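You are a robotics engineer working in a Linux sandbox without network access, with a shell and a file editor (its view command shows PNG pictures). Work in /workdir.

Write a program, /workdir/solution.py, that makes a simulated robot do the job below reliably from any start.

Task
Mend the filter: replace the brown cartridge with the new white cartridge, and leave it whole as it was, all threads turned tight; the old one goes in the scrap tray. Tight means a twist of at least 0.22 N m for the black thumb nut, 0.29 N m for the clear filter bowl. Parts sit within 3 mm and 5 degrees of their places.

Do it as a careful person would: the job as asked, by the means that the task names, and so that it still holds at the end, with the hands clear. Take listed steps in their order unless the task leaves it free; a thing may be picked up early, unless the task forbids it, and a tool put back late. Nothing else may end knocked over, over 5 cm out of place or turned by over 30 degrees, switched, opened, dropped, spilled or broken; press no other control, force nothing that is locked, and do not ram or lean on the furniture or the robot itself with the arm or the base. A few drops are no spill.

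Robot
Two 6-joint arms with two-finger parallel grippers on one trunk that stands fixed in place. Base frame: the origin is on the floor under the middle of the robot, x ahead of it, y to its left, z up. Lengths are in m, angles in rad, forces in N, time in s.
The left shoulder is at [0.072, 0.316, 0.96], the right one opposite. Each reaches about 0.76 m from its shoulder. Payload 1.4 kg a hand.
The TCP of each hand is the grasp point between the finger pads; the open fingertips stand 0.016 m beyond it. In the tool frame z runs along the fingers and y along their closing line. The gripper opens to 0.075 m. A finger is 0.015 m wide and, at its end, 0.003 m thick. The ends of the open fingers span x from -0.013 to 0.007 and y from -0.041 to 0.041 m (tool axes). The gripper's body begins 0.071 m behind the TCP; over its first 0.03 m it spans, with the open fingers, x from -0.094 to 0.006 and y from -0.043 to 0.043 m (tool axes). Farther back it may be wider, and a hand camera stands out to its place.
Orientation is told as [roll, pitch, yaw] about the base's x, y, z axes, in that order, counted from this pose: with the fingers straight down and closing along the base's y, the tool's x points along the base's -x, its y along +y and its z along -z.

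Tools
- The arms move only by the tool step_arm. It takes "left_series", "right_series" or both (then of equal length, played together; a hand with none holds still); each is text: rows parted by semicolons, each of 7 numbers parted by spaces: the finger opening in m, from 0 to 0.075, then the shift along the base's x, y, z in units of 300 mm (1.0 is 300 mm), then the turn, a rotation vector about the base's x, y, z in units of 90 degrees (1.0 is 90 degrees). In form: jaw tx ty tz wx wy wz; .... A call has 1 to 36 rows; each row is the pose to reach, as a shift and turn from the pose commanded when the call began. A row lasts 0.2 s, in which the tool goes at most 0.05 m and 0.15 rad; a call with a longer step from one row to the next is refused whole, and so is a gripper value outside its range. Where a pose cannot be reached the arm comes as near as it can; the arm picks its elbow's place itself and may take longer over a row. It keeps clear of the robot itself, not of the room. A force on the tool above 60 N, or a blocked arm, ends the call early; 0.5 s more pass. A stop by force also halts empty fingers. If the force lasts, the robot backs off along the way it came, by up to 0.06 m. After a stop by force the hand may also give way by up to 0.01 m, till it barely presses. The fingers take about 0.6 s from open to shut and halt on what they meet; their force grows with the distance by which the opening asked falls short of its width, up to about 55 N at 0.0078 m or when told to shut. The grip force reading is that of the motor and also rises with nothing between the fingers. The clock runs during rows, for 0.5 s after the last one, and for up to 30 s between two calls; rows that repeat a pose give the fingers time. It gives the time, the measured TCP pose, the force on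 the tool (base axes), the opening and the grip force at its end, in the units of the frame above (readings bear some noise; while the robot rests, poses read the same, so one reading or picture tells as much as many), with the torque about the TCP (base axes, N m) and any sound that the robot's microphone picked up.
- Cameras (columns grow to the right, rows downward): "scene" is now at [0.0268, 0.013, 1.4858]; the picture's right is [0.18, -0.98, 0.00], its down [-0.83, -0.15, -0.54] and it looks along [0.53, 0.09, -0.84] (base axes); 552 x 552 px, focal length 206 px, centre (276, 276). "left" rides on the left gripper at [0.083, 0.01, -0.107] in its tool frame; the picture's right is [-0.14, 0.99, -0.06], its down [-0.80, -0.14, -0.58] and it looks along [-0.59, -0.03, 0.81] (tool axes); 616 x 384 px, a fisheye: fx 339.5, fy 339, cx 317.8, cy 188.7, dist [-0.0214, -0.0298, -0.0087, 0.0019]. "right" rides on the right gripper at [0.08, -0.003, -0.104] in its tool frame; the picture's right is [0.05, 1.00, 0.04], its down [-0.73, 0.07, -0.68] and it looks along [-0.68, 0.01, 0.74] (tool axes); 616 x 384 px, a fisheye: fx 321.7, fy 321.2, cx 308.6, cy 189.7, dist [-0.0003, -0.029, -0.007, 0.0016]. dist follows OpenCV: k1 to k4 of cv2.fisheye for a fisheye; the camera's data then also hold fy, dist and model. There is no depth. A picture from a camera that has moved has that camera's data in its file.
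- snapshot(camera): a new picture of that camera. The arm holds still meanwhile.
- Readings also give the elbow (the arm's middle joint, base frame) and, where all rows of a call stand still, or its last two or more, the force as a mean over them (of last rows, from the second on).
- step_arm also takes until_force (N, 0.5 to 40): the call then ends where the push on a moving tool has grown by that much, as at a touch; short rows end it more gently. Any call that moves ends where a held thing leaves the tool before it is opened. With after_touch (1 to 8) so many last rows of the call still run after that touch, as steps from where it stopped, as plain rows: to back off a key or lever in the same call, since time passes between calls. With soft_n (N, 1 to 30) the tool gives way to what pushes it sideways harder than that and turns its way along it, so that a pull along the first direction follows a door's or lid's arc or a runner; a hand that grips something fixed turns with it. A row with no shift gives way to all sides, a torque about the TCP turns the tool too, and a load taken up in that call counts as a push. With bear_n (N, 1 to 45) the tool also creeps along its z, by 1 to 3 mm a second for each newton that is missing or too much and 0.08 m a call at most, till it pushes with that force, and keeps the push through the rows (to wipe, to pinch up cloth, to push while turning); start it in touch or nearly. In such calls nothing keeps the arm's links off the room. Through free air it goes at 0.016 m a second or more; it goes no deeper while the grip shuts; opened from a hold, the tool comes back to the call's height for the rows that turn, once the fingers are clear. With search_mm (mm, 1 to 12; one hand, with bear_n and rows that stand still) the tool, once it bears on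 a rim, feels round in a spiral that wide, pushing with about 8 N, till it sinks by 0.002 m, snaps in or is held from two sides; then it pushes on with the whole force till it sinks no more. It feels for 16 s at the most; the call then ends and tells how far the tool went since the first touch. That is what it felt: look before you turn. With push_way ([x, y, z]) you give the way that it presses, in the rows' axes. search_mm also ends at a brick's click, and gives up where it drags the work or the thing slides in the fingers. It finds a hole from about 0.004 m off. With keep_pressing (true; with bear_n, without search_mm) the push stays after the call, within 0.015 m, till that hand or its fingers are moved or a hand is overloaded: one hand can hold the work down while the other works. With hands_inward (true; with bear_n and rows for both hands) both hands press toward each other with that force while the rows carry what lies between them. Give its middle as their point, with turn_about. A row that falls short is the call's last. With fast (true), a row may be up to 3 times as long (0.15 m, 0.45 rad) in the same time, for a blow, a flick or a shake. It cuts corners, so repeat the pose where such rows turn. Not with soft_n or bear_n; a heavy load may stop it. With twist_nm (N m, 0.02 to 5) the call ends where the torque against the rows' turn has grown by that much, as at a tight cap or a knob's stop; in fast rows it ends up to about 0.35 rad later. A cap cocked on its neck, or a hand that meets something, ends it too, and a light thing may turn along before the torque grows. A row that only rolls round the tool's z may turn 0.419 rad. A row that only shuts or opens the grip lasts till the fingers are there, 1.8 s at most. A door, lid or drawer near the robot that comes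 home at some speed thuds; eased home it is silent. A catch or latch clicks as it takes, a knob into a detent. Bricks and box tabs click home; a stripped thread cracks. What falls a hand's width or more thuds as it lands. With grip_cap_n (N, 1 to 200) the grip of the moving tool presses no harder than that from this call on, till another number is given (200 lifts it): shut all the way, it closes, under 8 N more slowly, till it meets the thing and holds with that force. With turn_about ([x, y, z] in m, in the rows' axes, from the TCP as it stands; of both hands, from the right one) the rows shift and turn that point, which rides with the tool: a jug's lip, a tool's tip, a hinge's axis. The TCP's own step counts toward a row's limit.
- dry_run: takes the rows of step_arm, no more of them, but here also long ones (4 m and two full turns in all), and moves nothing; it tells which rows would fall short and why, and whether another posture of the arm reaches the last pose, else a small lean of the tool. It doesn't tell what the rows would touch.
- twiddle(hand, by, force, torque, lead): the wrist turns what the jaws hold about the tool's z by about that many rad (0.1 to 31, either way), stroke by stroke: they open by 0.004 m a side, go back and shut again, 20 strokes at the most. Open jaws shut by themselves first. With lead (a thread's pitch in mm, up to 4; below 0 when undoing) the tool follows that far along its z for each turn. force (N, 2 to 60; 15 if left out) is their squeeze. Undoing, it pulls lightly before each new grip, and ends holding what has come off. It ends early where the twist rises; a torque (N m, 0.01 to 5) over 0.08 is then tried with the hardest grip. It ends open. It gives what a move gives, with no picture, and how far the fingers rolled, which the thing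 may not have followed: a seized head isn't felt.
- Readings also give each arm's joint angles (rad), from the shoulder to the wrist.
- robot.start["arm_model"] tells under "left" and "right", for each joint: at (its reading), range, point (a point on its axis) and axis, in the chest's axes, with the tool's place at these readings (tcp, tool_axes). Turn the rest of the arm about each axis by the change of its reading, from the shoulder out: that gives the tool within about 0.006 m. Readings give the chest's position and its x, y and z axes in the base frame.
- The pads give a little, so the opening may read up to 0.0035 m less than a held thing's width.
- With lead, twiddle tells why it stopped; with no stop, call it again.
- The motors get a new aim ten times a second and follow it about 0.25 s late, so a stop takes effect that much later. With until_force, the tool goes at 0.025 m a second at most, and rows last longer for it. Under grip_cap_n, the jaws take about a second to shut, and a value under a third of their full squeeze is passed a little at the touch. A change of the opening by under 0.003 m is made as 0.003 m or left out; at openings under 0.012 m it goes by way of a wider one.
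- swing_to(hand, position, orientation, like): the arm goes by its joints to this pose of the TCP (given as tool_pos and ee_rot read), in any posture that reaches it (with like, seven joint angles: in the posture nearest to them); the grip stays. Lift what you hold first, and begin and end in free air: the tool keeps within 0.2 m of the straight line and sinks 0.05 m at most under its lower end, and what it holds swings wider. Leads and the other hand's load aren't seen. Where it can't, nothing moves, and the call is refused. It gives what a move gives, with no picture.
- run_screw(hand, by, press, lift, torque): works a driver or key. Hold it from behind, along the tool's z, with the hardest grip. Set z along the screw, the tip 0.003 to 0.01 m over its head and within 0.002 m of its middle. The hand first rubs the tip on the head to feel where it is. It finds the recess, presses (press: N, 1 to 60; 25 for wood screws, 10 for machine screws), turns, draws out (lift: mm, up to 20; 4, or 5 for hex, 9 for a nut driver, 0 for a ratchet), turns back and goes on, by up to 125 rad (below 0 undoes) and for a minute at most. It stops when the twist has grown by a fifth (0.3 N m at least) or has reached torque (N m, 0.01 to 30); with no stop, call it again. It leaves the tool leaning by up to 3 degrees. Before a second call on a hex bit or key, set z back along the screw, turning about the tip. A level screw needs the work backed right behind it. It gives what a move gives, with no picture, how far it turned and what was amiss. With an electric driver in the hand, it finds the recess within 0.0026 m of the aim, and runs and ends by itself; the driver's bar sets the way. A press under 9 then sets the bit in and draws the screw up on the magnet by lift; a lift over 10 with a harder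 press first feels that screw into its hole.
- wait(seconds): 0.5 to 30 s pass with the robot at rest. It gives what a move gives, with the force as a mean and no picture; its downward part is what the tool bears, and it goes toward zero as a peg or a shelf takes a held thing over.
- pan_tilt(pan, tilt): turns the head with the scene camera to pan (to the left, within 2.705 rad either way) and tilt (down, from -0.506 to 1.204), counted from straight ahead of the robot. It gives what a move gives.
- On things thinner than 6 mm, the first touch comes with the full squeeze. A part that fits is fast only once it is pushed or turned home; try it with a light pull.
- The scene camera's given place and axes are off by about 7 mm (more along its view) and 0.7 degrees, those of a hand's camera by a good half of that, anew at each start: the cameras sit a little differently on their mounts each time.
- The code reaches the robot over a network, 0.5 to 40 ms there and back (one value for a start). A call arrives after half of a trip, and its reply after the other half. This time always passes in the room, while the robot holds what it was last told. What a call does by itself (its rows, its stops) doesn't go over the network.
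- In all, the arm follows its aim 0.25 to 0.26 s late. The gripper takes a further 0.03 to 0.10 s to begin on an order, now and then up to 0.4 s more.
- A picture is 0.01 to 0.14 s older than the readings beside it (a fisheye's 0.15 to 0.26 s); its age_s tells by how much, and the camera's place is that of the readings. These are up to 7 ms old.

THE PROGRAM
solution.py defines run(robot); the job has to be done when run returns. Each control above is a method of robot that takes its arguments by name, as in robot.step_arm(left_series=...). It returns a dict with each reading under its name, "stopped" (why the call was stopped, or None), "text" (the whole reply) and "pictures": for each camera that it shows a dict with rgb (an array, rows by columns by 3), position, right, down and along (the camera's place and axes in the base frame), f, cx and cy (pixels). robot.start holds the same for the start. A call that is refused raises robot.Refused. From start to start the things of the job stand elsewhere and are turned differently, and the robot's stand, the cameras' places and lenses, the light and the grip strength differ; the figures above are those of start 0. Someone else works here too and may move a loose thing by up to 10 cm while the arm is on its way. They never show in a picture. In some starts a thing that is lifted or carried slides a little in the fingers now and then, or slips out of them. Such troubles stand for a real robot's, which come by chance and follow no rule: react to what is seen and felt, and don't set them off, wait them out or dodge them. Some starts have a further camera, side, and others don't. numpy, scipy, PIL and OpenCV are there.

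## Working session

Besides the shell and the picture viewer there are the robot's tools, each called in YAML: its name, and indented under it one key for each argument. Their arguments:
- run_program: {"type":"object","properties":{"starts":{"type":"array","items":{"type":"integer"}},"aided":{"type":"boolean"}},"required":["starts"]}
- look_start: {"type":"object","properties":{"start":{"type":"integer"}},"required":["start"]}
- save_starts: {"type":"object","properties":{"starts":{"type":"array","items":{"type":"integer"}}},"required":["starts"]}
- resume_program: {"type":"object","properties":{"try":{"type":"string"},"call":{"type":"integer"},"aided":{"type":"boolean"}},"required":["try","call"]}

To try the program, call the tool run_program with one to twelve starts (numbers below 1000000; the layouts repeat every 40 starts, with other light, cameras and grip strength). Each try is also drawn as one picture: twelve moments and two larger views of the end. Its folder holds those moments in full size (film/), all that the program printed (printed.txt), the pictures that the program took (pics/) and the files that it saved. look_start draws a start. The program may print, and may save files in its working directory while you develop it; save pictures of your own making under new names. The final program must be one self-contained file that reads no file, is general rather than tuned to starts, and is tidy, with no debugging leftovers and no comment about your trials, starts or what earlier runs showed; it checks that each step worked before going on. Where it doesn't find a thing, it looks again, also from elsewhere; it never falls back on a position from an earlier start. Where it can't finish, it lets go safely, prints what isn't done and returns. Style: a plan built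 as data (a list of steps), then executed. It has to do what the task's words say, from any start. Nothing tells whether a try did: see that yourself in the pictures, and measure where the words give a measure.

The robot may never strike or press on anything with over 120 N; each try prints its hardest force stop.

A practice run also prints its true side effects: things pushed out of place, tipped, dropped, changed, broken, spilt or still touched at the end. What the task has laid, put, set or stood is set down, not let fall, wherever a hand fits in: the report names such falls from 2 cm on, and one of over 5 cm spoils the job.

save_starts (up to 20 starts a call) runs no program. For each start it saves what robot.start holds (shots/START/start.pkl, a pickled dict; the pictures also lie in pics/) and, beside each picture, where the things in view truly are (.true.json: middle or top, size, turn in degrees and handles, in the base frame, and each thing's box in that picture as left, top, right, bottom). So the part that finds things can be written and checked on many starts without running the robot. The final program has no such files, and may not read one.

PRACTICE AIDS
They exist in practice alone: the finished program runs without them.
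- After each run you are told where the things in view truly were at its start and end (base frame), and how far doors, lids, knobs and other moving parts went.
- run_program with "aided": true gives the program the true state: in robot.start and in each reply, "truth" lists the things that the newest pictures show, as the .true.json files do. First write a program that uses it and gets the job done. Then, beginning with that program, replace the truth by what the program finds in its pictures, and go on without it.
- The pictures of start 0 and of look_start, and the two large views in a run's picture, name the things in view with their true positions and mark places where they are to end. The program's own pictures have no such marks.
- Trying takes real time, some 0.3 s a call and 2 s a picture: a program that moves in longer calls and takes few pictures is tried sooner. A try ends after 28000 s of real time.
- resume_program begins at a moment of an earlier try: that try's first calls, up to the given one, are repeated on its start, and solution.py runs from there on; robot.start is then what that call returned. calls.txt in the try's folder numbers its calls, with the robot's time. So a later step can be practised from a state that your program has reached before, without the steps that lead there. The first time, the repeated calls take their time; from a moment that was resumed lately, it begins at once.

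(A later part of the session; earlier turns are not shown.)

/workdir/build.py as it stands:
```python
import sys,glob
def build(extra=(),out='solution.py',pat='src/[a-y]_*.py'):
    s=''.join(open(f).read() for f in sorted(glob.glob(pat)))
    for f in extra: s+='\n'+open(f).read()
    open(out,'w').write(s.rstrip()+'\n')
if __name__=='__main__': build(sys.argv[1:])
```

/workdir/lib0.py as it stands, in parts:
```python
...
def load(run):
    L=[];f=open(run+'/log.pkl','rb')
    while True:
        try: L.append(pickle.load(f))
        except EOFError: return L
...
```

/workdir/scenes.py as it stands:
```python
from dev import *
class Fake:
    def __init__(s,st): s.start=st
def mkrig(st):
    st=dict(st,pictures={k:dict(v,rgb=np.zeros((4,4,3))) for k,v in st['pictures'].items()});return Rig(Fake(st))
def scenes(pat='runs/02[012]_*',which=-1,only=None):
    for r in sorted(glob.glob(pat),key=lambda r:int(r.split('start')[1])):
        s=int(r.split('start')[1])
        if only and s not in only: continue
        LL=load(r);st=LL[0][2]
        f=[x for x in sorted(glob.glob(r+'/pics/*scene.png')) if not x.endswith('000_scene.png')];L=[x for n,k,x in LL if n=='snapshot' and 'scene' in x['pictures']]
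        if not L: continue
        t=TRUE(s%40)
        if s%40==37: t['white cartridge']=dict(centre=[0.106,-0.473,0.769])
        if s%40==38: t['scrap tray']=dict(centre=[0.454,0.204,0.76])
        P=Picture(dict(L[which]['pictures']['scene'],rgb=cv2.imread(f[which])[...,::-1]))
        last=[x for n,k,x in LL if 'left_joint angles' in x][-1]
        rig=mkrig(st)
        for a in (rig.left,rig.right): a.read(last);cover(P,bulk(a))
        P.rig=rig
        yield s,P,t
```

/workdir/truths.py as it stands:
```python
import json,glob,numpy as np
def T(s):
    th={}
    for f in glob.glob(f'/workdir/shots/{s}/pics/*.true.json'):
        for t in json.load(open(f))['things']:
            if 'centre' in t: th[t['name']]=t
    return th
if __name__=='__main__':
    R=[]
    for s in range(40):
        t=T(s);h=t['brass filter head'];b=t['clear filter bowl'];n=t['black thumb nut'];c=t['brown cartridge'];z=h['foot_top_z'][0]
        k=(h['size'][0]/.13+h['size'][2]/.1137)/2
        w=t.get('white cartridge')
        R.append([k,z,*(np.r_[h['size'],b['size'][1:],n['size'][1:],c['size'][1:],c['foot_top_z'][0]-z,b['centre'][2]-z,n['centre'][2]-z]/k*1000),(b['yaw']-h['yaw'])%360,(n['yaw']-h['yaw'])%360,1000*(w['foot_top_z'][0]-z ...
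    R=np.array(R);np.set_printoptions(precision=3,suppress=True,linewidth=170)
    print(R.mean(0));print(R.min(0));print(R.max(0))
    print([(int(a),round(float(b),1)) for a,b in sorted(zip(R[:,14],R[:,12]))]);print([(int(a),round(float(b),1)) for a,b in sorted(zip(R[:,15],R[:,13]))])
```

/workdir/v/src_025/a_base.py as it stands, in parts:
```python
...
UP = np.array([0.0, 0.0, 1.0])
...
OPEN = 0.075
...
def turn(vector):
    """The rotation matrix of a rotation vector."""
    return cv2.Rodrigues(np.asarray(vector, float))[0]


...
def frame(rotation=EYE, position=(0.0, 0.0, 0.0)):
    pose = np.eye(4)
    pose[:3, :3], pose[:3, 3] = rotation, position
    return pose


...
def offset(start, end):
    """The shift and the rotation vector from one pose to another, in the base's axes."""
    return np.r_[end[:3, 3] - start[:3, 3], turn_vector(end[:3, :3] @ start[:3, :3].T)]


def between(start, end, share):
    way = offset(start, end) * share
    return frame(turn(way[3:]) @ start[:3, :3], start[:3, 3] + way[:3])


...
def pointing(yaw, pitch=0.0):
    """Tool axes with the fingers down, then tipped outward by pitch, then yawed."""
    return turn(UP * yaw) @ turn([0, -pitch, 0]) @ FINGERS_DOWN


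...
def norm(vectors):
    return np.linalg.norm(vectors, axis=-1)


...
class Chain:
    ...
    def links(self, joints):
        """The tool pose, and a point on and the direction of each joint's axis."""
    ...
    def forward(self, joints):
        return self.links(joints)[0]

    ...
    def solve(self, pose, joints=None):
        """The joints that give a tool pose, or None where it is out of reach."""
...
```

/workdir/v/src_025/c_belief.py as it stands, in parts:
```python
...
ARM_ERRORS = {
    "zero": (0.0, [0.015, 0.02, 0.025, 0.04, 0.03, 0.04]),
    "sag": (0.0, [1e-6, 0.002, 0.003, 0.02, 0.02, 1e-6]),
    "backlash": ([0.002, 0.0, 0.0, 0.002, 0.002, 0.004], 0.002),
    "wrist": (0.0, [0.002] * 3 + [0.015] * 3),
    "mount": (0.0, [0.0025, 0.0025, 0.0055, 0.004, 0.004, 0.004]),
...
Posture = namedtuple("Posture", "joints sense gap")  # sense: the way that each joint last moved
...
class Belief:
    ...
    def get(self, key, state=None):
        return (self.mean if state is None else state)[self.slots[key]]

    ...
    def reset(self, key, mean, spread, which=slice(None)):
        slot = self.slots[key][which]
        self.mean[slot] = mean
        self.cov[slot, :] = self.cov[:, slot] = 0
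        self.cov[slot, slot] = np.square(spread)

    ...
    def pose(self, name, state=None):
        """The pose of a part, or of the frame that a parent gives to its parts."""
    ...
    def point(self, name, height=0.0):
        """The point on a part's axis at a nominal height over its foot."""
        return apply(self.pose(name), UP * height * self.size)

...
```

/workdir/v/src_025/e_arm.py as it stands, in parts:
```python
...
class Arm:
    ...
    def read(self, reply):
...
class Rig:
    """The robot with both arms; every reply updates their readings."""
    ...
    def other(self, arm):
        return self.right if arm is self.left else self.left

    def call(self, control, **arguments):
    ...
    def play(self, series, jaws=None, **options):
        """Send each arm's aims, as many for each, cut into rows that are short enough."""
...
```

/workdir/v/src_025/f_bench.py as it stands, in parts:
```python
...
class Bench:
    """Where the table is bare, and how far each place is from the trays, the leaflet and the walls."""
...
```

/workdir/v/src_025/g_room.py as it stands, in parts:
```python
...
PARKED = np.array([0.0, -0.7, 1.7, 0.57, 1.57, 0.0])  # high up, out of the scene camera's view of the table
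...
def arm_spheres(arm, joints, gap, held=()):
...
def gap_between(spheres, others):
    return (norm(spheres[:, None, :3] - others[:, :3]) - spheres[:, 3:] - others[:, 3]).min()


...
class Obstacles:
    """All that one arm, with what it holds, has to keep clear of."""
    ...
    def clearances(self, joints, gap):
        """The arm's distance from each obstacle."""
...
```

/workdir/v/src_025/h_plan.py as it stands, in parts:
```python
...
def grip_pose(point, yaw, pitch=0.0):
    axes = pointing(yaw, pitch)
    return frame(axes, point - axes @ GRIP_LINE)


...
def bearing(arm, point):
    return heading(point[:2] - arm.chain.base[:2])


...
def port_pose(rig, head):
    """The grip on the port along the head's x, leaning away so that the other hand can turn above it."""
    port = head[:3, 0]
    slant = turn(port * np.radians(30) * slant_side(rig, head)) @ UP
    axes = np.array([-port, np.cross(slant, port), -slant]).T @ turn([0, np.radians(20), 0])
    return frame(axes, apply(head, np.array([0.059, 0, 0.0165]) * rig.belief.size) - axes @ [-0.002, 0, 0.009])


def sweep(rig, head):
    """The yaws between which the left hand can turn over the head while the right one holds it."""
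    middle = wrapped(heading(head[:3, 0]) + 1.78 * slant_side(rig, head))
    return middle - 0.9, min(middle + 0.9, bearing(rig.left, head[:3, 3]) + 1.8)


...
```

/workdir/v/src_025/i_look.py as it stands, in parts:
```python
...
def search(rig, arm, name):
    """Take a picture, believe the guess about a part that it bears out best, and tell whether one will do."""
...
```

```bash
cd /workdir && cat > sm.sh <<'E'
# sm.sh RUN [width]: short summary
grep -v "  look\|stroke\|twist\|^Trying\|choose_yaw\|take_stock\|feel_down\|let_go_of" runs/$1/out.txt | sed 's/ out of reach, approached as far as the arm can//; s/ real [0-9]* cpu.*//; s/  */ /g' | cut -c1-${2:-150}
E
chmod +x sm.sh; ./sm.sh 025_start1 | tail -n +22 | grep -v STEP; echo; ./sm.sh 025_start7; echo;  ./sm.sh 025_start31 | head -22
```

```text
#151 t366 comes_off nut -> True
#151 t366 choose_parking nut -> [0.512 0.388 0.7398]
#156 t373 lower nut -> -0.0006
#169 t394 tray [0.5042 0.188 ] [0.5144 0.1985] || [0.524, 0.19, 0.747]
#169 t394 choose_grip old -> [-2.1207 0. ]
#183 t420 lower old -> -0.0014
#189 t427 tray [0.5144 0.1985] [0.5138 0.1983] || [0.524, 0.19, 0.747]
#192 t434 search r new True 21 first 0.65/148 top 0.65/148 0.58/59 0.31/106 0.29/52 table [ 0.575 -0.134 0.008 0. 0. -0. ] || new [0.578, -0.141, 0.77
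#194 t440 search r new True 28 first 0.75/171 top 0.75/171 0.75/171 0.74/169 0.22/156 table [ 0.574 -0.133 0.004 0. 0. 0. ] || new [0.578, -0.141, 0.7
#194 t440 choose_grip new -> [0.3139 0.3 ]
#196 t449 TROUBLE Trouble('the white cartridge has moved') seen_grip<straddle<take<fit_cartridge || head [0.429, 0.036, 0.791] y-73 t0 | nut [0.526, 0
#202 t456 search r new True 21 first 0.76/144 top 0.76/144 0.75/143 0.59/59 0.38/57 table [ 0.628 -0.111 0.007 0. 0. -0. ] || new [0.631, -0.119, 0.77
#204 t462 search r new True 28 first 0.78/170 top 0.78/170 0.78/169 0.77/170 0.25/155 table [ 0.629 -0.109 0.007 0. 0. 0. ] || new [0.631, -0.119, 0.7
#204 t462 choose_grip new -> [0.3236 0.6 ]
#230 t502 lower new -> 0.0
#252 t530 choose_grip nut -> [1.1022 0. ]
#331 t738 choose_grip bowl -> [0.124 0. ]
#380 t802 TROUBLE Trouble('the bowl does not come over the middle of the head') centre_over_head<start_thread<screw_on || head [0.435, 0.037, 0.792] y
#430 t905 choose_grip head -> [0.6006 0. ]
#447 t936 lower head -> -0.001
#452 t943 DONE head [0.451, 0.445, 0.791] y-134 t0 | nut [0.451, 0.445, 0.843] y-87 t0 | bowl [0.451, 0.445, 0.816] y-34 t0 | old [0.52, 0.192, 0.768]
real time 1580.4966576099396 cpu 86.515142995

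#0 t0 STEP 0 look over the table
#4 t6 STEP 1 study the filter and choose a place to work
#6 t11 search l head True 3 first 0.92/161 top 0.92/161 0.65/415 0.60/352 table [ 0.407 -0.01 0. -0. 0. 1.081] || head [0.401, -0.007, 0.798] y-117 t0
#14 t27 tray [ 0.318 -0.1622] [ 0.3227 -0.1725] || [0.311, -0.16, 0.754]
#14 t27 choose_station -> [ 0.44 0.1 0.7421 0. 0. -1.2388]
#14 t27 STEP 2 stand the filter where both hands reach it
#14 t27 choose_grip head -> [-1.0262 0.15 ]
#31 t56 lower head -> -0.0009
#37 t62 search l head True 2 first 0.66/342 top 0.67/415 0.66/342 table [ 0.439 0.101 0. 0. 0. -1.234] || head [0.431, 0.102, 0.798] y-70 t0
#43 t74 STEP 3 hold the filter's head
#46 t82 search r head True 3 first 0.91/153 top 0.91/153 0.69/328 0.68/423 table [ 0.445 0.1 0. -0. -0. -1.214] || head [0.431, 0.102, 0.798] y-70 t0
#66 t115 STEP 4 unscrew the bowl and set it aside
#77 t140 TEXT None ["left hand: row 1 (row 1: the arm can't take that pose from this posture; short by 0.0 m and 0.052 rad)"]
#84 t172 TEXT None ["left hand: row 1 (row 1: the arm can't take that pose from this posture; short by 0.0 m and 0.052 rad)"]
#91 t197 comes_off bowl -> True
#91 t197 choose_parking bowl -> [0.44 0.196 0.7408]
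#91 t197 TROUBLE Trouble('the left hand cannot reach [0.445 0.098 0.923]') path<glide<reach<lift<take<shift_part<take_off || head [0.428, 0.103, 0.8] 
#96 t207 GAVE UP
#101 t212 choose_parking bowl -> [0.488 0.16 0.7407]
Not done: unscrew the bowl and set it aside; unscrew the thumb nut and set it aside; let go of the head; put the brown cartridge in the scrap tray; pu
real time 343.23924708366394 cpu 26.299065449

#0 t0 STEP 0 look over the table
#4 t6 STEP 1 study the filter and choose a place to work
#6 t11 search l head True 3 first 0.91/162 top 0.91/162 0.60/316 0.57/378 table [ 0.199 0.525 0. -0. 0. -1.587] || head [0.192, 0.509, 0.796] y-95 t0
#11 t22 TEXT None ["left hand: row 7 (row 7: the arm would meet the robot's body; short by 0.004 m and 0.07 rad)"]
#14 t26 tray [0.2815 0.2636] [0.3021 0.2582] || [0.29, 0.254, 0.754]
#14 t26 choose_station -> [ 0.296 0.076 0.7452 0. 0. -1.0397]
#14 t26 STEP 2 stand the filter where both hands reach it
#14 t26 choose_grip head -> [-0.1867 0. ]
#48 t85 lower head -> 0.0085
#52 t89 TROUBLE Trouble('the filter has come down beside its place') move_filter<bring_filter || head [0.278, 0.102, 0.796] y-73 t0 | nut [0.278, 0.10
#56 t93 TEXT None ['left hand: row 1 (row 1: joint 4 at its end (1 is at the shoulder); short by 0.009 m and 0.035 rad)']
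#56 t93 choose_grip head -> [-1.0205 0. ]
#76 t119 lower head -> -0.0001
#82 t125 search l head True 10 first 0.53/299 top 0.57/350 0.55/301 0.53/299 0.53/299 table [ 0.295 0.072 0.002 -0.023 0.018 -1.052] || head [0.294, 0
#88 t139 STEP 3 hold the filter's head
#91 t147 search r head True 3 first 0.89/159 top 0.89/159 0.59/384 0.57/306 table [ 0.288 0.074 0. -0. 0. -1.04 ] || head [0.294, 0.068, 0.796] y-61 t
#108 t175 STEP 4 unscrew the bowl and set it aside
#134 t248 comes_off bowl -> True
#134 t248 choose_parking bowl -> [0.452 0.184 0.7427]
#145 t268 lower bowl -> 0.0005
#149 t271 STEP 5 unscrew the thumb nut and set it aside
#209 t407 comes_off nut -> True
```

```bash
cd /workdir && cat dev.py replay.py lg.py res.py | head -90; cat t6.py; ls runs/025_start7
```

```text
import pickle,glob,json,sys,time,os
for _f in sorted(glob.glob('/workdir/src/[a-y]_*.py')): exec(compile(open(_f).read(),_f,'exec'))
from lib0 import load,rpy2R
from mont import mont,plot
from truths import T as TRUE
np.set_printoptions(precision=4,suppress=True,linewidth=170)
def draw(belief,P,side,names,state=None,k=3,half=None):
    o=Outline(belief,P,side,names,belief.mean if state is None else state);u=o.pixels(o.state)
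    im=cv2.resize((255*(P.rgb[...,::-1]/255)**.75).astype('uint8'),None,fx=k,fy=k,interpolation=cv2.INTER_CUBIC)
    for p,kd in zip(u,o.kinds): cv2.circle(im,(int(p[0]*k+k/2),int(p[1]*k+k/2)),1,[(0,255,0),(0,255,255),(0,0,255)][kd],-1)
    if half:
        c=((u.min(0)+u.max(0))/2*k).astype(int) if len(u) else np.array([308*k,192*k]); im=np.pad(im,((half*k,)*2,(half*k,)*2,(0,0)))[c[1]:c[1]+2*half*k,c[0]:c[0]+2*half*k]
    return im
# replays the logged looks of steps 0-1 through a fresh belief
from scenes import *
import dev
def pics(run):
    return {int(os.path.basename(f).split('_')[0]):f for f in glob.glob(run+'/pics/*.png')}
def undump(B,d):
    d=deepcopy(d);d['postures']={k:Posture(*v) for k,v in d['postures'].items()};vars(B).update(d);return B
def looks(run):
    L=load(run);rig=mkrig(L[0][2]);F=sorted(f for f in glob.glob(run+'/pics/*.png') if not os.path.basename(f).startswith('000'));k=-1;truth={}
    for n,kw,d in L[1:]:
        for t in d.get('truth') or []: truth[t['name']]=t
        if 'left_joint angles' in d: rig.left.read(d);rig.right.read(d)
        if n=='snapshot': k+=1;last=d['pictures'][kw['camera']]
        if n=='note' and kw['kind'] in('look','search'):
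            def get(kw=kw,last=last,k=k):
                undump(rig.belief,kw['belief']);P=Picture(dict(last,rgb=cv2.imread(F[k])[...,::-1]));arm=getattr(rig,kw['side'])
                P.raw=P.pose;P.pose=rig.belief.camera(arm.side);cover(P,bulk(rig.other(arm)));return rig,P
            yield kw,get,dict(truth)
if __name__=='__main__':
  for run in sys.argv[1:]:
    for kw,get,T in looks(run):
        if kw['name']!='head' or kw['n']>50 or kw['n']<10: continue
        rig,P=get();B=rig.belief;t=np.array(T['brass filter head']['centre']);e0=B.point('head',.0569)-t
        for side,chain in B.chains.items():
            for roll in(-1.2,0,1.2):
                j=chain.solve(frame(pointing(roll),chain.base*[1,1,0]+[.38,0,.84]))
                B.measure(lambda s:B.tool(side,s,j,np.zeros(6))[:3,3],B.lineage(side),chain.forward(j)[:3,3],.012)
        print(run,kw['n'],kw['side'],e0*1e3,(B.point('head',.0569)-t)*1e3,B.size)
import sys
from lib0 import load
import numpy as np
L=[x for x in load(sys.argv[1]) if x[0]!='note'];side=sys.argv[2]
for i in range(int(sys.argv[3]),min(len(L),int(sys.argv[4])+1)):
    n,kw,d=L[i]
    if side+'_tool_pos' in d:
        rows=kw.get(side+'_series','').split(';')
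        print(i,n,'t%.1f'%d['t'],len(rows),d[side+'_tool_pos'],d[side+'_ee_rot'],'F',d[side+'_contact_force'],'gap',d[side+'_finger_gap'],d[side+'_gripper_force'],np.round(np.array(rows[-1].split()[1:4],float)*300,1))
    else: print(i,n,kw)
import sys,base64,zlib,pickle
b=open(sys.argv[1],'rb').read();print('call',pickle.loads(b)[0])
open('blob.py','w').write('BLOB=%r\n'%base64.b64encode(zlib.compress(b)).decode())
from scenes import *
import dev
ims=[];labs=[]
E0=dev.easiest
def ez(ch,cost,what,d):
    c=E0(ch,cost,what,d);print('%.2f/%.2f'%(cost(c),d(c)),end=' ');return c
dev.easiest=ez
for s,P,t in scenes(only=[int(a) for a in sys.argv[1:]]):
    rig=P.rig;B=rig.belief;b=rig.bench=Bench(P,.74);L,R=rig.left,rig.right;t0=time.time();print(s,end=': ')
    B.put('head','table',[*b.filter_places[0],0,0,0,0],0);B.put('new','table',[*t['white cartridge']['centre'][:2],0,0,0,0],0)
    for n in('old','nut','bowl'): B.put(n,'head',[0,0,SEATS[n],0,0,0],0)
    im=sample(P.rgb,P.pixels(apply(inverse(P.pose),np.dstack([GRID,0*GRID[...,0]+.74]))))[...,::-1].astype('uint8').copy()
    try:
        H=choose_station(rig);B.put('head','table',unseat(shifted(H,-UP*.74)),0)
        c=lambda p:tuple(cells(p).astype(int))
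        cv2.circle(im,c(H[:3,3]),9,(0,255,0),1);cv2.line(im,c(H[:3,3]),c(apply(H,[.065,0,0])),(0,255,0),2)
        R.joints=R.solve(port_pose(rig,H));B.moved('right',Posture(R.joints,R.sense,.03))
        for n,r in(('bowl',7),('nut',3)):
            p=choose_parking(rig,L,n);B.put(n,'table',[*p[:2],0,0,0,0],0);cv2.circle(im,c(p),r,(255,0,0),1)
        print(H[:2,3],'L %.2f R %.2f edge %.3f'%(norm(H[:2,3]-L.chain.base[:2]),norm(H[:2,3]-R.chain.base[:2]),look_up(b.from_edges,H[:3,3])[0]),np.round(sweep(rig,H),2),'%.1fs'%(time.time()-t0))
    except Trouble as e: print(e)
    labs.append(s);ims.append(np.ascontiguousarray(im.transpose(1,0,2)[::-1,::-1][40:200,40:280]))
mont(ims,'v/a.png',7,labels=labs)
calls.txt
film
film.png
fit0006.jpg
fit0008.jpg
fit0010.jpg
fit0012.jpg
fit0016.jpg
fit0018.jpg
fit0024.jpg
fit0026.jpg
fit0035.jpg
fit0037.jpg
fit0039.jpg
fit0041.jpg
fit0043.jpg
fit0046.jpg
fit0048.jpg
fit0050.jpg
fit0052.jpg
fit0054.jpg
fit0056.jpg
fit0066.jpg
fit0068.jpg
fit0070.jpg
fit0072.jpg
fit0075.jpg
fit0080.jpg
fit0085.jpg
fit0091.jpg
fit0100.jpg
log.pkl
out.txt
pics
printed.txt
s0.pkl
s1.pkl
s2.pkl
s3.pkl
s4.pkl
solution.py
x91.pkl
```

```bash
cd /workdir
cat > st.py <<'E'
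from dev import *
import dev
class Fake:
    class Refused(Exception): pass
def state(f):
    n,d,A,g,st,step,b=pickle.load(open(f,'rb'));robot=Fake();robot.start=st;rig=Rig(robot)
    d['postures']={k:Posture(*v) for k,v in d['postures'].items()};vars(rig.belief).update(d);vars(rig).update(g)
    for a,v in zip((rig.left,rig.right),A): vars(a).update(v)
    if b: rig.bench=Bench.__new__(Bench);vars(rig.bench).update({k:(v.astype('float32') if getattr(v,'dtype',0)==np.float16 else v) for k,v in b.items()})
    return rig
E
cat > q1.py <<'E'
from st import *
rig=state('runs/025_start7/x91.pkl');L=rig.left
print(L.chain.low,L.chain.high,L.joints,rig.belief.get(('left','zero')),sweep(rig,rig.belief.pose('head')),bearing(L,rig.belief.point('head')))
print(L.chain.points,L.chain.axes,L.chain.at)
for run,f in(('025_start31','s10'),('025_start0','s5'),('025_start7','s4'),('025_start14','s6')):
  rig=state(f'runs/{run}/{f}.pkl')
  Lg=[x for x in load('runs/'+run) if x[0]!='note']
  for i,(n,kw,d) in enumerate(Lg):
    if 'out of reach' in d.get('text','') and i<(400 if run!='025_start0' else 160):
        rig.left.read(d);rig.right.read(d);t=[l for l in d['text'].split('\n') if 'out of reach' in l][0];arm=rig.left if t[0]=='l' else rig.right
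        print(run,i,t[t.index('(row'):][:70],arm.joints.round(2),Obstacles(rig,arm).clearances(arm.joints,arm.gap)[5:7].round(3))
E
python q1.py
```

```text
[-2.5831 -1.5359  0.0349 -1.5359  0.0349 -2.0595] [3.0194 2.0595 3.0543 1.5359 3.1067 2.0595] [0.4172 0.7893 1.0894 1.4103 1.623  1.6212] [-0.0121  0.001  -0.0006 -0.0305  0.0034  0.0075] (np.float64(-0.33315108505419444), np.float64(1.3234607061958474)) -0.4765392938041527
[[ 0.0601  0.3     0.9192]
 [ 0.0732  0.2849  0.9601]
 [ 0.152   0.1938  1.195 ]
 [ 0.3151  0.0055  1.2347]
 [ 0.3411 -0.0245  1.1609]
 [ 0.3154  0.0053  1.1254]] [[ 0.      0.     -1.    ]
 [ 0.756   0.6546  0.    ]
 [ 0.756   0.6546  0.    ]
 [ 0.756   0.6546  0.    ]
 [ 0.6546 -0.756   0.004 ]
 [-0.004   0.0018  1.    ]] [0.8571 0.4737 1.1795 1.4846 1.5727 0.8474]
025_start31 11 (row 7: the arm would meet the robot's body; short by 0.004 m and 0.07 [-1.05 -0.62  2.46  0.88  1.52 -0.24] [0.026 0.409]
025_start31 56 (row 1: joint 4 at its end (1 is at the shoulder); short by 0.009 m an [0.49 0.28 1.47 1.52 1.35 0.17] [0.03  0.353]
025_start31 232 (row 15: the arm would meet the robot's body; short by 0.022 m and 0.0 [ 0.12 -0.69  2.37  0.93  1.57  0.03] [0.03  0.505]
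025_start31 307 (row 5: the arm would meet the robot's body; short by 0.003 m and 0.03 [ 0.15 -0.5   2.41  0.89  1.48 -0.19] [0.03  0.489]
025_start31 327 (row 9: the arm would meet the other arm; short by 0.042 m and 0.105 r [ 0.09 -0.46  2.08  0.69  1.02 -0.67] [0.03  0.047]
025_start31 333 (row 3: the arm is stretched; short by 0.028 m and 0.035 rad) [ 0.12  0.54  0.37  0.99  1.22 -0.61] [0.03  0.116]
025_start31 335 (row 1: the arm is stretched; short by 0.037 m and 0.07 rad) [ 0.12  0.55  0.36  1.    1.22 -0.61] [0.03  0.116]
025_start31 341 (row 1: the arm is stretched; short by 0.037 m and 0.122 rad) [ 0.12  0.59  0.28  1.04  1.22 -0.61] [0.03  0.114]
025_start31 345 (row 1: the arm is stretched; short by 0.046 m and 0.052 rad) [ 0.12  0.59  0.27  1.04  1.22 -0.61] [0.03  0.113]
025_start31 355 (row 15: the arm would meet the robot's body; short by 0.007 m and 0.0 [-0.22 -0.95  2.6   1.18  0.81 -1.14] [0.03  0.086]
025_start31 373 (row 1: the arm would meet the robot's body; short by 0.034 m and 0.10 [-0.23 -0.95  2.6   1.2   0.8  -1.19] [0.03  0.083]
025_start31 384 (row 1: the arm would meet the robot's body; short by 0.047 m and 0.14 [-0.24 -0.95  2.6   1.21  0.8  -1.2 ] [0.03  0.187]
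025_start31 387 (row 18: joint 6 at its end (1 is at the shoulder); short by 0.008 m a [ 1.57 -0.45  1.97  1.34  1.15 -2.03] [0.03  0.141]
025_start31 390 (row 1: joint 6 at its end (1 is at the shoulder); short by 0.013 m an [ 1.58 -0.45  1.97  1.35  1.15 -2.05] [0.03 0.14]
025_start0 153 (row 5: the arm would meet the other arm; short by 0.011 m and 0.105 r [ 0.22 -0.11  1.92  1.12  1.68  0.41] [0.03  0.049]
025_start0 155 (row 8: the arm would meet the other arm; short by 0.007 m and 0.07 ra [-0.03  0.02  1.84  1.25  1.42 -0.45] [0.03  0.057]
025_start7 77 (row 1: the arm can't take that pose from this posture; short by 0.0 m [0.39 0.65 1.46 1.07 1.58 1.68] [0.03  0.028]
025_start7 84 (row 1: the arm can't take that pose from this posture; short by 0.0 m [0.41 0.69 1.37 1.15 1.6  1.67] [0.03  0.023]
025_start14 163 (row 2: the arm would meet the other arm; short by 0.008 m and 0.0 rad [ 1.21  1.06  1.07  0.6   1.98 -1.5 ] [0.028 0.032]
```

```bash
cd /workdir && sed -n '/^#66 /,/^#92 /p' runs/025_start7/out.txt | cut -c1-170 | head -40; python - <<'E'
from lib0 import load
L=[x for x in load('runs/025_start7') if x[0]!='note']
for i in (76,77,78):
    n,kw,d=L[i];print(i,len(kw['left_series'].split(';')),kw['left_series'].split(';')[:2],kw['left_series'].split(';')[-1],d['t'],d['left_joint angles'],d['left_ee_rot'])
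print(L[77][2]['text'][:400])
E
```

```text
#66 t115   look r head 0.60/624  [ 1.0 -0.1 0.1] old[-0.0 -0.1] nut[104.1] bowl[35.0] || head [0.431, 0.102, 0.798] y-70 t0 | nut [0.431, 0.102, 0.853] y30 t0 | bowl [0.4
#66 t115 STEP 4 unscrew the bowl and set it aside real 132 cpu 18 size 1.003 table 0.7412
#68 t120   look l head 0.58/509  [ 6.4 -5.1 0.1] old[-0.0 -0.1] nut[104.1] bowl[35.0] || head [0.431, 0.102, 0.798] y-70 t0 | nut [0.431, 0.102, 0.853] y30 t0 | bowl [0.4
#70 t122   look l head 0.60/526  [-0.6 1.3 -0.4] old[ 0.0 -0.1] nut[104.1] bowl[35.0] || head [0.431, 0.102, 0.798] y-70 t0 | nut [0.431, 0.102, 0.853] y30 t0 | bowl [0.4
#72 t124   look l head 0.59/620  [-0.4 1.9 0.2] old[-0.0 -0.1] nut[104.1] bowl[35.0] || head [0.431, 0.102, 0.798] y-70 t0 | nut [0.431, 0.102, 0.853] y30 t0 | bowl [0.43
#74 t132   stroke bowl -0.32>1.33 jaw 0.0 gap 54.8 rise 0.9 lag6 20 Tz -0.12 gf 54.3 off [ 0.2 -1.1] R [ 0.0 0.0 0.1 0.3 0.8 -0.5] [24.6]
#75 t132   look l head 0.55/598  [ 1.4 -0.4 -0.3] old[-0.0 -0.1] nut[104.1] bowl[35.6] || head [0.432, 0.102, 0.798] y-70 t0 | nut [0.432, 0.102, 0.853] y30 t0 | bowl [0.
#76 t139   stroke bowl -0.32>1.33 jaw 49.9 gap 54.8 rise 2.7 lag6 26 Tz -0.11 gf 53.0 off [0.4 2.4] R [ 0.1 -0.0 0.0 -0.7 -1.4 0.9] [24.6]
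#77 t140   TEXT None ["left hand out of reach, approached as far as the arm can: row 1 (row 1: the arm can't take that pose from this posture; short by 0.0 m and 0.052 ra
#77 t140   stroke bowl -0.32>1.33 jaw 49.9 gap 71.9 rise 1.4 lag6 26 Tz 0.00 gf 0.1 off [-0.1 2.2] R [ 0.0 0.0 0.0 0.0 -0.1 0.0] [24.6]
#78 t145   stroke bowl -0.32>1.33 jaw 49.9 gap 55.4 rise 2.4 lag6 36 Tz -0.11 gf 52.9 off [-0.9 -2.1] R [-0.0 -0.1 -0.1 -0.7 -0.5 0.6] [24.6]
#79 t152   stroke bowl -0.32>1.33 jaw 49.9 gap 55.1 rise 2.7 lag6 38 Tz -0.12 gf 52.9 off [ 0.5 -1.1] R [-0.1 -0.0 -0.1 0.2 1.7 -1.7] [24.6]
#80 t152   look l head 0.58/615  [ 0.7 -0.4 0.0] old[-0.0 -0.1] nut[104.1] bowl[38.3] || head [0.432, 0.101, 0.799] y-70 t1 | nut [0.432, 0.101, 0.853] y30 t1 | bowl [0.4
#81 t158   stroke bowl -0.32>1.33 jaw 49.9 gap 55.1 rise 2.4 lag6 39 Tz -0.06 gf 52.8 off [ 0.4 -0.7] R [ 0.2 -0.2 -0.0 -0.2 1.6 -3.5] [24.6]
#82 t164   stroke bowl -0.32>1.33 jaw 49.9 gap 55.1 rise 2.9 lag6 39 Tz -0.09 gf 52.7 off [-0.1 -3.9] R [ 0.1 0.1 0.0 -0.2 0.0 0.0] [24.6]
#83 t170   stroke bowl -0.32>1.33 jaw 49.9 gap 55.1 rise 2.1 lag6 39 Tz -0.11 gf 53.3 off [-0.2 -3.0] R [ 0.0 0.0 0.1 0.1 -0.3 0.5] [24.6]
#84 t172   TEXT None ["left hand out of reach, approached as far as the arm can: row 1 (row 1: the arm can't take that pose from this posture; short by 0.0 m and 0.052 ra
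#84 t172   stroke bowl -0.32>1.33 jaw 49.9 gap 72.2 rise 0.9 lag6 40 Tz 0.02 gf 0.0 off [-0.8 -3.7] R [-0.0 -0.0 -0.0 -0.0 0.1 -0.2] [24.6]
#85 t172   look l head 0.54/625 0.55/625  [0.9 0.1 0.2] old[-0.0 -0.1] nut[104.1] bowl[41.2] || head [0.432, 0.101, 0.799] y-70 t1 | nut [0.432, 0.101, 0.853] y30 t1 | bo
#86 t178   stroke bowl -0.32>1.33 jaw 49.9 gap 55.7 rise 2.0 lag6 56 Tz -0.12 gf 52.8 off [-0.5 -4.6] R [ 0.1 0.0 0.1 -0.2 -0.4 0.2] [24.6]
#87 t184   stroke bowl -0.32>1.33 jaw 49.9 gap 55.7 rise 2.1 lag6 58 Tz -0.11 gf 52.9 off [-0.5 -4.2] R [ 0.1 0.0 0.1 -0.4 -1.1 0.5] [24.6]
#88 t189   stroke bowl -0.32>1.33 jaw 49.9 gap 56.0 rise 4.3 lag6 57 Tz -0.05 gf 53.0 off [ 2.3 -2.8] R [ 0.0 -0.1 -0.1 -1.2 -2.2 2.2] [24.6]
#89 t195   stroke bowl -0.32>1.33 jaw 49.9 gap 55.1 rise 4.8 lag6 58 Tz -0.07 gf 50.1 off [ 1.0 -2.8] R [ -1.4 1.0 -0.3 -7.1 -11.8 21.1] [24.9]
#91 t197   look l bowl 0.49/150 0.55/146  [-3.0 -1.6 -1.2] hand [ 5.7 -1.5 -76.8 1.7 5.8] head [ 0.6 7.3 70.6 90.2 89.7] || bowl [0.436, 0.103, 0.858] y22 t6
#91 t197   comes_off bowl -> True
#91 t197   choose_parking bowl -> [0.44   0.196  0.7408]
#91 t197 TROUBLE Trouble('the left hand cannot reach [0.445 0.098 0.923]') path<glide<reach<lift<take<shift_part<take_off || head [0.428, 0.103, 0.8] y-67 t2 | nut [0.43,
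Trying to unscrew the bowl and set it aside: the left hand cannot reach [0.445 0.098 0.923]
Trying to unscrew the bowl and set it aside: the left hand cannot reach [0.445 0.098 0.923]
Trying to unscrew the bowl and set it aside: the left hand cannot reach [0.445 0.098 0.923]
Trying to unscrew the bowl and set it aside: the left hand cannot reach [0.445 0.098 0.923]
Trying to unscrew the bowl and set it aside: the left hand cannot reach [0.445 0.099 0.923]
Trying to unscrew the bowl and set it aside: the left hand cannot reach [0.445 0.099 0.923]
#96 t207 GAVE UP
#100 t210   look r head 0.54/419 0.55/418  [ 6.3 -4.2 0.7] old[-0.0 -0.1] nut[104.1] || head [0.425, 0.104, 0.798] y-67 t0 | nut [0.425, 0.104, 0.853] y33 t0
#101 t212   let_go_of_head -> None
#101 t212   choose_parking bowl -> [0.488  0.16   0.7407]
Trying to take the hands away: the left hand cannot reach [0.442 0.1   0.923]
Trying to take the hands away: the left hand cannot reach [0.442 0.1   0.923]
Trying to take the hands away: the left hand cannot reach [0.442 0.1   0.923]
76 20 ['0.072000 0.000000 0.000000 0.000000 0.000000 0.000000 0.000000', '0.072000 -0.019413 0.005488 -0.027359 0.007330 0.017592 -0.142078'] 0.049900 -0.000017 -0.006315 0.003808 -0.002902 0.001935 0.001140 138.8 [0.386, 0.646, 0.0, 1.457, 1.066, 1.58, 1.682] [0.026, -0.012, 1.297]
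77 20 ['0.072000 0.000000 0.000000 0.000000 0.000000 0.000000 0.000000', '0.072000 -0.021029 0.004884 -0.027130 0.004914 0.016938 -0.143219'] 0.049900 -0.000184 -0.000281 0.002705 -0.000343 0.000128 -0.000012 140.2 [0.387, 0.648, 0.0, 1.457, 1.068, 1.583, 1.682] [0.028, -0.016, 1.295]
78 20 ['0.072000 0.000000 0.000000 0.000000 0.000000 0.000000 0.000000', '0.072000 -0.020317 0.006119 -0.027165 0.005040 0.016828 -0.143094'] 0.049900 -0.000068 0.000015 0.002618 -0.000005 -0.000005 -0.000004 145.0 [0.4, 0.682, 0.0, 1.389, 1.133, 1.592, 1.672] [0.059, -0.028, 1.269]
t: 140.2
left_tool_pos: [0.4318, 0.1035, 0.8571]
left_ee_rot: [0.028, -0.016, 1.295]
left_contact_force: [0.7, -0.7, 1.0]
left_torque: [-0.03, 0.0, 0.0]
left_finger_gap: 0.0719
left_gripper_force: 0.1
left_joint angles: [0.387, 0.648, 0.0, 1.457, 1.068, 1.583, 1.682]
left_elbow: [0.2261, 0.2319, 1.171]
left hand out of reach, approached as far as the arm can: row 1 (row 1: the arm can't take that 
```

```bash
cd /workdir && grep "stroke bowl" runs/025_start14/out.txt | head -12 | cut -c1-110 | awk '{printf "%s ", $13}'; echo; cat > q2.py <<'E'
from st import *
def lags(run,side,a,b):
    Lg=[x for x in load('runs/'+run) if x[0]!='note'];rig=state(f'runs/{run}/s0.pkl');arm=getattr(rig,side);C=arm.chain.forward(arm.joints)
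    for i,(n,kw,d) in enumerate(Lg[:b]):
        if 'left_joint angles' not in d: continue
        j0=arm.joints;arm.read(d)
        if side+'_series' in kw:
            r=np.array(kw[side+'_series'].split(';')[-1].split(),float);C=frame(turn(r[4:]*np.pi/2)@C[:3,:3],C[:3,3]+.3*r[1:4])
            sh=side+' hand out of reach' in d['text']
            if sh or d['stopped']: C=arm.chain.forward(arm.joints)
            if i>=a: print(i,'SHORT' if sh else '',((arm.chain.solve(C,arm.joints)-arm.joints)*1e3).round(),'moved',((arm.joints-j0)*1e3).round())
lags('025_start31','left',7,24)
E
python q2.py
```

```text
13 26 22 25 20 23 26 14 -21 -17 -18 -15 
7  [  7.  11. -23. -11.  14.   8.] moved [202. 307. -53. -55. 136. 915.]
9  [ -6.  -9. -11.  16. -12.  -3.] moved [ -235.   -52.     1.    36.  -315. -1834.]
11 SHORT [0. 0. 0. 0. 0. 0.] moved [  82. -431.  317. -199.  119.  679.]
13  [14. 12.  2. 20.  4. -7.] moved [1113. -133. -117.  355.   -2.  -27.]
15  [  6.  23. -32.  10.  18. -17.] moved [-924.  835. -382.  -69.  125. -959.]
17  [ 7. 15.  7.  6. -6. -2.] moved [  -0.   52.  144. -199.   -2.   32.]
18  [11. 16.  2. 11. -2. -3.] moved [ 3.  0. 10. -8. -9.  5.]
19  [ 9. 19. -3. 12. -3.  0.] moved [-6. -1.  9. -4. -3.  0.]
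20  [16. 20. -0.  7. -4.  1.] moved [ 9.  1.  2.  1. -3.  2.]
21  [ 8. 15.  2. 13. -6. -1.] moved [-1.  7.  1. -8. -3.  6.]
22  [10.  0.  4.  9. -6. -4.] moved [-2. -0. -0.  2. -4.  7.]
```

```bash
cd /workdir && cat > e6.py <<'E'
def main(robot):
    rig=Rig(robot);L,R=rig.left,rig.right;rng=np.random.default_rng();out=[];t0=time.time()
    rig.play({a:list(np.linspace(a.joints,PARKED,15)[1:]) for a in (L,R)})
    def go(a,pose): rig.play({a:list(np.linspace(a.aim,a.chain.solve(pose),12)[1:])})
    def dry(a,pose,tag):
        c=a.chain.forward(a.aim);row=' '.join('%.6f'%v for v in (a.jaw,*offset(c,pose)/np.repeat([.3,np.pi/2],3)))
        try: r=robot.r.dry_run(**{a.side+'_series':row})
        except robot.Refused as e: print('refused',e);return
        out.append((tag,a.aim,rig.other(a).joints,pose,r['text']))
        if len(out)<8: print(r)
    go(L,frame(pointing(0,.3),[.38,.3,1.0]))
    for i in range(250):
        j=np.array([rng.uniform(-1.3,1.6),rng.uniform(-1,.5),rng.uniform(2,2.9),rng.uniform(0,1.4),rng.uniform(.9,2.2),rng.uniform(-1.8,1.8)])
        dry(L,L.chain.forward(j),'body')
    print(time.time()-t0)
    for k in range(3):
        rig.play({a:list(np.linspace(a.aim,PARKED,15)[1:]) for a in (L,R)})
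        while 1:
            spot=np.array([rng.uniform(.33,.45),rng.uniform(.03,.22),.92]);H=frame(turn(UP*(bearing(R,spot)+[-1.9,1.9,0][k])),spot)
            p=port_pose(rig,H) if k<2 else grip_pose(spot+UP*.03,bearing(R,spot)+rng.uniform(-1,1),rng.uniform(.2,.7))
            if R.chain.solve(p) is not None: break
        go(L,frame(pointing(0,.3),[.35,.45,1.02]));go(R,p);rig.call('wait',seconds=1)
        for i in range(130):
            q=grip_pose(spot+rng.normal(0,.06,3)*[1,1,.6]+[0,-.03,.07],bearing(L,spot)+rng.uniform(-1.7,1.7),rng.uniform(0,.8))
            if L.chain.solve(q) is not None: dry(L,q,'arm')
    print(time.time()-t0)
    pickle.dump(out,open('dry.pkl','wb'))
    for i in range(3):
        rig.play({L:[L.aim+.05*(-1)**i]*4});r=rig.reply;print(L.aim-L.joints,r['t']);j=L.joints
        r=rig.call('swing_to',hand='left',position=r['left_tool_pos'],orientation=r['left_ee_rot'],like=r['left_joint angles']);print(L.joints-j,r['t'],r['text'][-200:]);L.aim=j
E
python build.py devlib.py e6.py
```

```text
(no output)
```

run_program:
  starts: [0,14]
  aided: true

```text
start 0: the program ran to its end; ended at 72 s after 554 calls; force stops 0; side effects: none; picture: runs/026_start0/film.png
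truly, at the start (base frame, m): brass filter head middle [0.416, 0.303, 0.798], turned -51.0 degrees; white cartridge middle [0.545, -0.204, 0.779], turned 4.0 degrees; black thumb nut middle [0.416, 0.303, 0.853], turned 0.0 degrees; clear filter bowl middle [0.416, 0.303, 0.824], turned -51.0 degrees; brown cartridge middle [0.416, 0.303, 0.815], turned -51.0 degrees; scrap tray top [0.473, 0.138, 0.744], turned 73.0 degrees; scrap tray middle [0.473, 0.138, 0.752], turned 73.0 degrees; hall door middle [-0.225, 0.616, 1.005], turned to 0.0 degrees (shut 0.0, open 100.0)
truly, at the end (base frame, m): brass filter head middle [0.416, 0.303, 0.798], turned -51.0 degrees; white cartridge middle [0.545, -0.204, 0.779], turned 4.0 degrees; black thumb nut middle [0.416, 0.303, 0.853], turned 0.0 degrees; clear filter bowl middle [0.416, 0.303, 0.824], turned -51.0 degrees; brown cartridge middle [0.416, 0.303, 0.815], turned -51.0 degrees; scrap tray top [0.473, 0.138, 0.744], turned 73.0 degrees; scrap tray middle [0.473, 0.138, 0.752], turned 73.0 degrees; filter parts tray middle [0.638, -0.126, 0.747], turned -74.0 degrees; filter leaflet middle [0.682, 0.356, 0.87], turned -70.0 degrees
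truly, parts that move: hall door turns from 0 (shut) to 100 (open) degrees: 0 at the start, 0 to 0 on the way, 0 at the end

start 14: the program ran to its end; ended at 58 s after 561 calls; force stops 0; side effects: none; picture: runs/026_start14/film.png
truly, at the start (base frame, m): brass filter head middle [0.515, 0.188, 0.79], turned -96.0 degrees; white cartridge middle [0.531, -0.343, 0.772], turned -25.0 degrees; black thumb nut middle [0.515, 0.188, 0.841], turned -96.0 degrees; clear filter bowl middle [0.515, 0.188, 0.817], turned 171.0 degrees; brown cartridge middle [0.515, 0.188, 0.806], turned -96.0 degrees; scrap tray top [0.524, 0.008, 0.739], turned -92.0 degrees; hall door middle [-0.113, 0.63, 1.0], turned to 0.0 degrees (shut 0.0, open 100.0); scrap tray middle [0.524, 0.008, 0.748], turned -92.0 degrees
truly, at the end (base frame, m): brass filter head middle [0.515, 0.188, 0.79], turned -96.0 degrees; white cartridge middle [0.531, -0.343, 0.772], turned -25.0 degrees; black thumb nut middle [0.515, 0.188, 0.841], turned -96.0 degrees; clear filter bowl middle [0.515, 0.188, 0.817], turned 171.0 degrees; brown cartridge middle [0.515, 0.188, 0.806], turned -96.0 degrees; scrap tray top [0.524, 0.008, 0.739], turned -92.0 degrees; scrap tray middle [0.524, 0.008, 0.748], turned -92.0 degrees; filter leaflet middle [0.804, 0.134, 0.86], turned -84.0 degrees
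truly, parts that move: hall door turns from 0 (shut) to 100 (open) degrees: 0 at the start, 0 to 0 on the way, 0 at the end
```

```bash
cd /workdir && cut -c1-420 runs/026_start0/out.txt | sed -n '1,4p;9,30p' | grep -v "^right_\|^chest\|^head"; python - <<'E'
import pickle,re,collections
D=sum([pickle.load(open(f'runs/026_start{s}/dry.pkl','rb')) for s in(0,14)],[])
print(collections.Counter((d[0],re.sub(r'[-\d.]+','N',d[4])[:110]) for d in D).most_common(12))
E
```

```text
{'stopped': None, 'text': "left hand would fall short: row 1 (row 1: the arm would meet the robot's body; short by 0.121 m and 0.314 rad; no clear posture reaches the last pose from here)", 'left hand would fall short': "row 1 (row 1: the arm would meet the robot's body; short by 0.121 m and 0.314 rad; no clear posture reaches the last pose from here)", 'truth': [{'name': 'brass filter head', 'centre': [0.416, 0.303,
{'stopped': None, 'text': 'every row is in reach', 'every row is in reach': '', 'truth': [{'name': 'brass filter head', 'centre': [0.416, 0.303, 0.798], 'size': [0.133, 0.073, 0.116], 'yaw': -51.0, 'tilt': 0, 'foot_top_z': [0.74, 0.856]}, {'name': 'white cartridge', 'centre': [0.545, -0.204, 0.779], 'size': [0.039, 0.039, 0.059], 'yaw': 4.0, 'tilt': 0, 'foot_top_z': [0.749, 0.808]}, {'name': 'black thumb nut', 'centr
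{'stopped': None, 'text': "left hand would fall short: row 1 (row 1: the arm would meet the robot's body; short by 0.182 m and 1.169 rad; no clear posture reaches the last pose from here)", 'left hand would fall short': "row 1 (row 1: the arm would meet the robot's body; short by 0.182 m and 1.169 rad; no clear posture reaches the last pose from here)", 'truth': [{'name': 'brass filter head', 'centre': [0.416, 0.303,
{'stopped': None, 'text': 'every row is in reach', 'every row is in reach': '', 'truth': [{'name': 'brass filter head', 'centre': [0.416, 0.303, 0.798], 'size': [0.133, 0.073, 0.116], 'yaw': -51.0, 'tilt': 0, 'foot_top_z': [0.74, 0.856]}, {'name': 'white cartridge', 'centre': [0.545, -0.204, 0.779], 'size': [0.039, 0.039, 0.059], 'yaw': 4.0, 'tilt': 0, 'foot_top_z': [0.749, 0.808]}, {'name': 'black thumb nut', 'centr
79.66397595405579
[0.0054 0.0117 0.0122 0.0109 0.009  0.0071] 66.7
[-0.0003 -0.0014  0.0006 -0.0015 -0.0003 -0.0001] 67.5 119, 1.079, 1.543, -0.101]
[-0.0053 -0.015  -0.0153 -0.013  -0.0121 -0.0088] 69.0
[0.0009 0.0002 0.0003 0.0001 0.0008 0.0014] 69.8 119, 1.079, 1.543, -0.101]
[0.0055 0.0095 0.0153 0.0098 0.0083 0.0107] 71.3
[-0.0004 -0.0005  0.0003 -0.0015 -0.0003 -0.0001] 72.1 119, 1.079, 1.543, -0.101]
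real time 84.29612469673157 cpu 2.121751556
[(('body', 'every row is in reach'), 299), (('arm', 'left hand would fall short: row N (row N: the arm would meet the other arm; short by N m and N rad; no clear p'), 292), (('arm', 'every row is in reach'), 253), (('body', "left hand would fall short: row N (row N: the arm would meet the robot's body; short by N m and N rad; no clea"), 194), (('arm', 'left hand would fall short: row N (row N: the arm would meet the other arm; short by N m and N rad; another po'), 30), (('body', 'left hand would fall short: row N (row N: joint N at its end (N is at the shoulder); short by N m and N rad; n'), 3), (('body', "left hand would fall short: row N (row N: the arm would meet the robot's body; short by N m and N rad; another"), 2), (('body', 'left hand would fall short: row N (row N: joint N at its end (N is at the shoulder); short by N m and N rad; a'), 2)]
```

```bash
cd /workdir && cat > q3.py <<'E'
from st import *
import re
rig=state('runs/025_start0/s2.pkl');L,R=rig.left,rig.right;B=rig.belief
for s in B.chains:
    for e in ARM_ERRORS: B.reset((s,e),0,1e-3)
D=sum([pickle.load(open(f'runs/026_start{s}/dry.pkl','rb')) for s in(0,14)],[])
S=[]
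for tag,j0,jr,pose,text in D:
    c=L.chain.forward(j0);m=re.search(r'short by ([\d.]+) m and ([\d.]+)',text)
    if not m: j=L.chain.solve(pose,j0);k='free'
    elif 'meet' in text:
        j=L.chain.solve(between(c,pose,1-float(m[1])/norm(offset(c,pose)[:3])),j0);k='body' if 'body' in text else 'arm'
    else: continue
    if j is not None: S.append((tag,k,j,jr))
pickle.dump(S,open('v/dry.pkl','wb'))
if __name__=='__main__':
  g=lambda s:gap_between(arm_spheres(L,s[2],OPEN),arm_spheres(R,s[3],OPEN))
  for k in('arm','free'): print(k,np.percentile([g(s) for s in S if s[0]=='arm' and s[1]==k],[0,5,25,50,75,90,95,100]))
  im=np.full((600,1200,3),255,'uint8')
  for t,k,j,_ in S:
    if t=='body':
        P,pts,ax=L.chain.links(j);p=P[:3,3];c=(0,0,255) if k=='body' else (0,160,0)
        cv2.circle(im,(int(p[0]*1200+50),int(600-(p[2]-.7)*1200)),3,c,-1) if abs(p[1])<.42 else 0
        cv2.circle(im,(int(600+p[0]*900+50),int(600-p[1]*900)),3,c,-1)
  cv2.imwrite('v/a.png',im)
  for k in('body','free'):
    print(k,np.percentile([s[2][2] for s in S if s[0]=='body' and s[1]==k],[0,5,25,50,75,90,95,100]),np.percentile([norm(L.chain.forward(s[2])[:2,3]-L.chain.base[:2]) for s in S if s[0]=='body' and s[1]==k],[0,5,25,50,75,90,95,100]))
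E
python q3.py
```

```text
arm [-0.0456 -0.0277 -0.0199 -0.0146 -0.0065  0.0141  0.0319  0.0591]
free [-0.034  -0.0273 -0.0184 -0.0062  0.016   0.0391  0.0556  0.1575]
body [2.078  2.2609 2.3516 2.4314 2.5126 2.597  2.6605 2.9395] [0.0614 0.0836 0.1176 0.1459 0.1823 0.2119 0.245  0.3165]
free [2.0029 2.0289 2.1329 2.2815 2.4524 2.588  2.6608 2.8755] [0.0796 0.1386 0.2065 0.2562 0.3121 0.3495 0.3756 0.4591]
```

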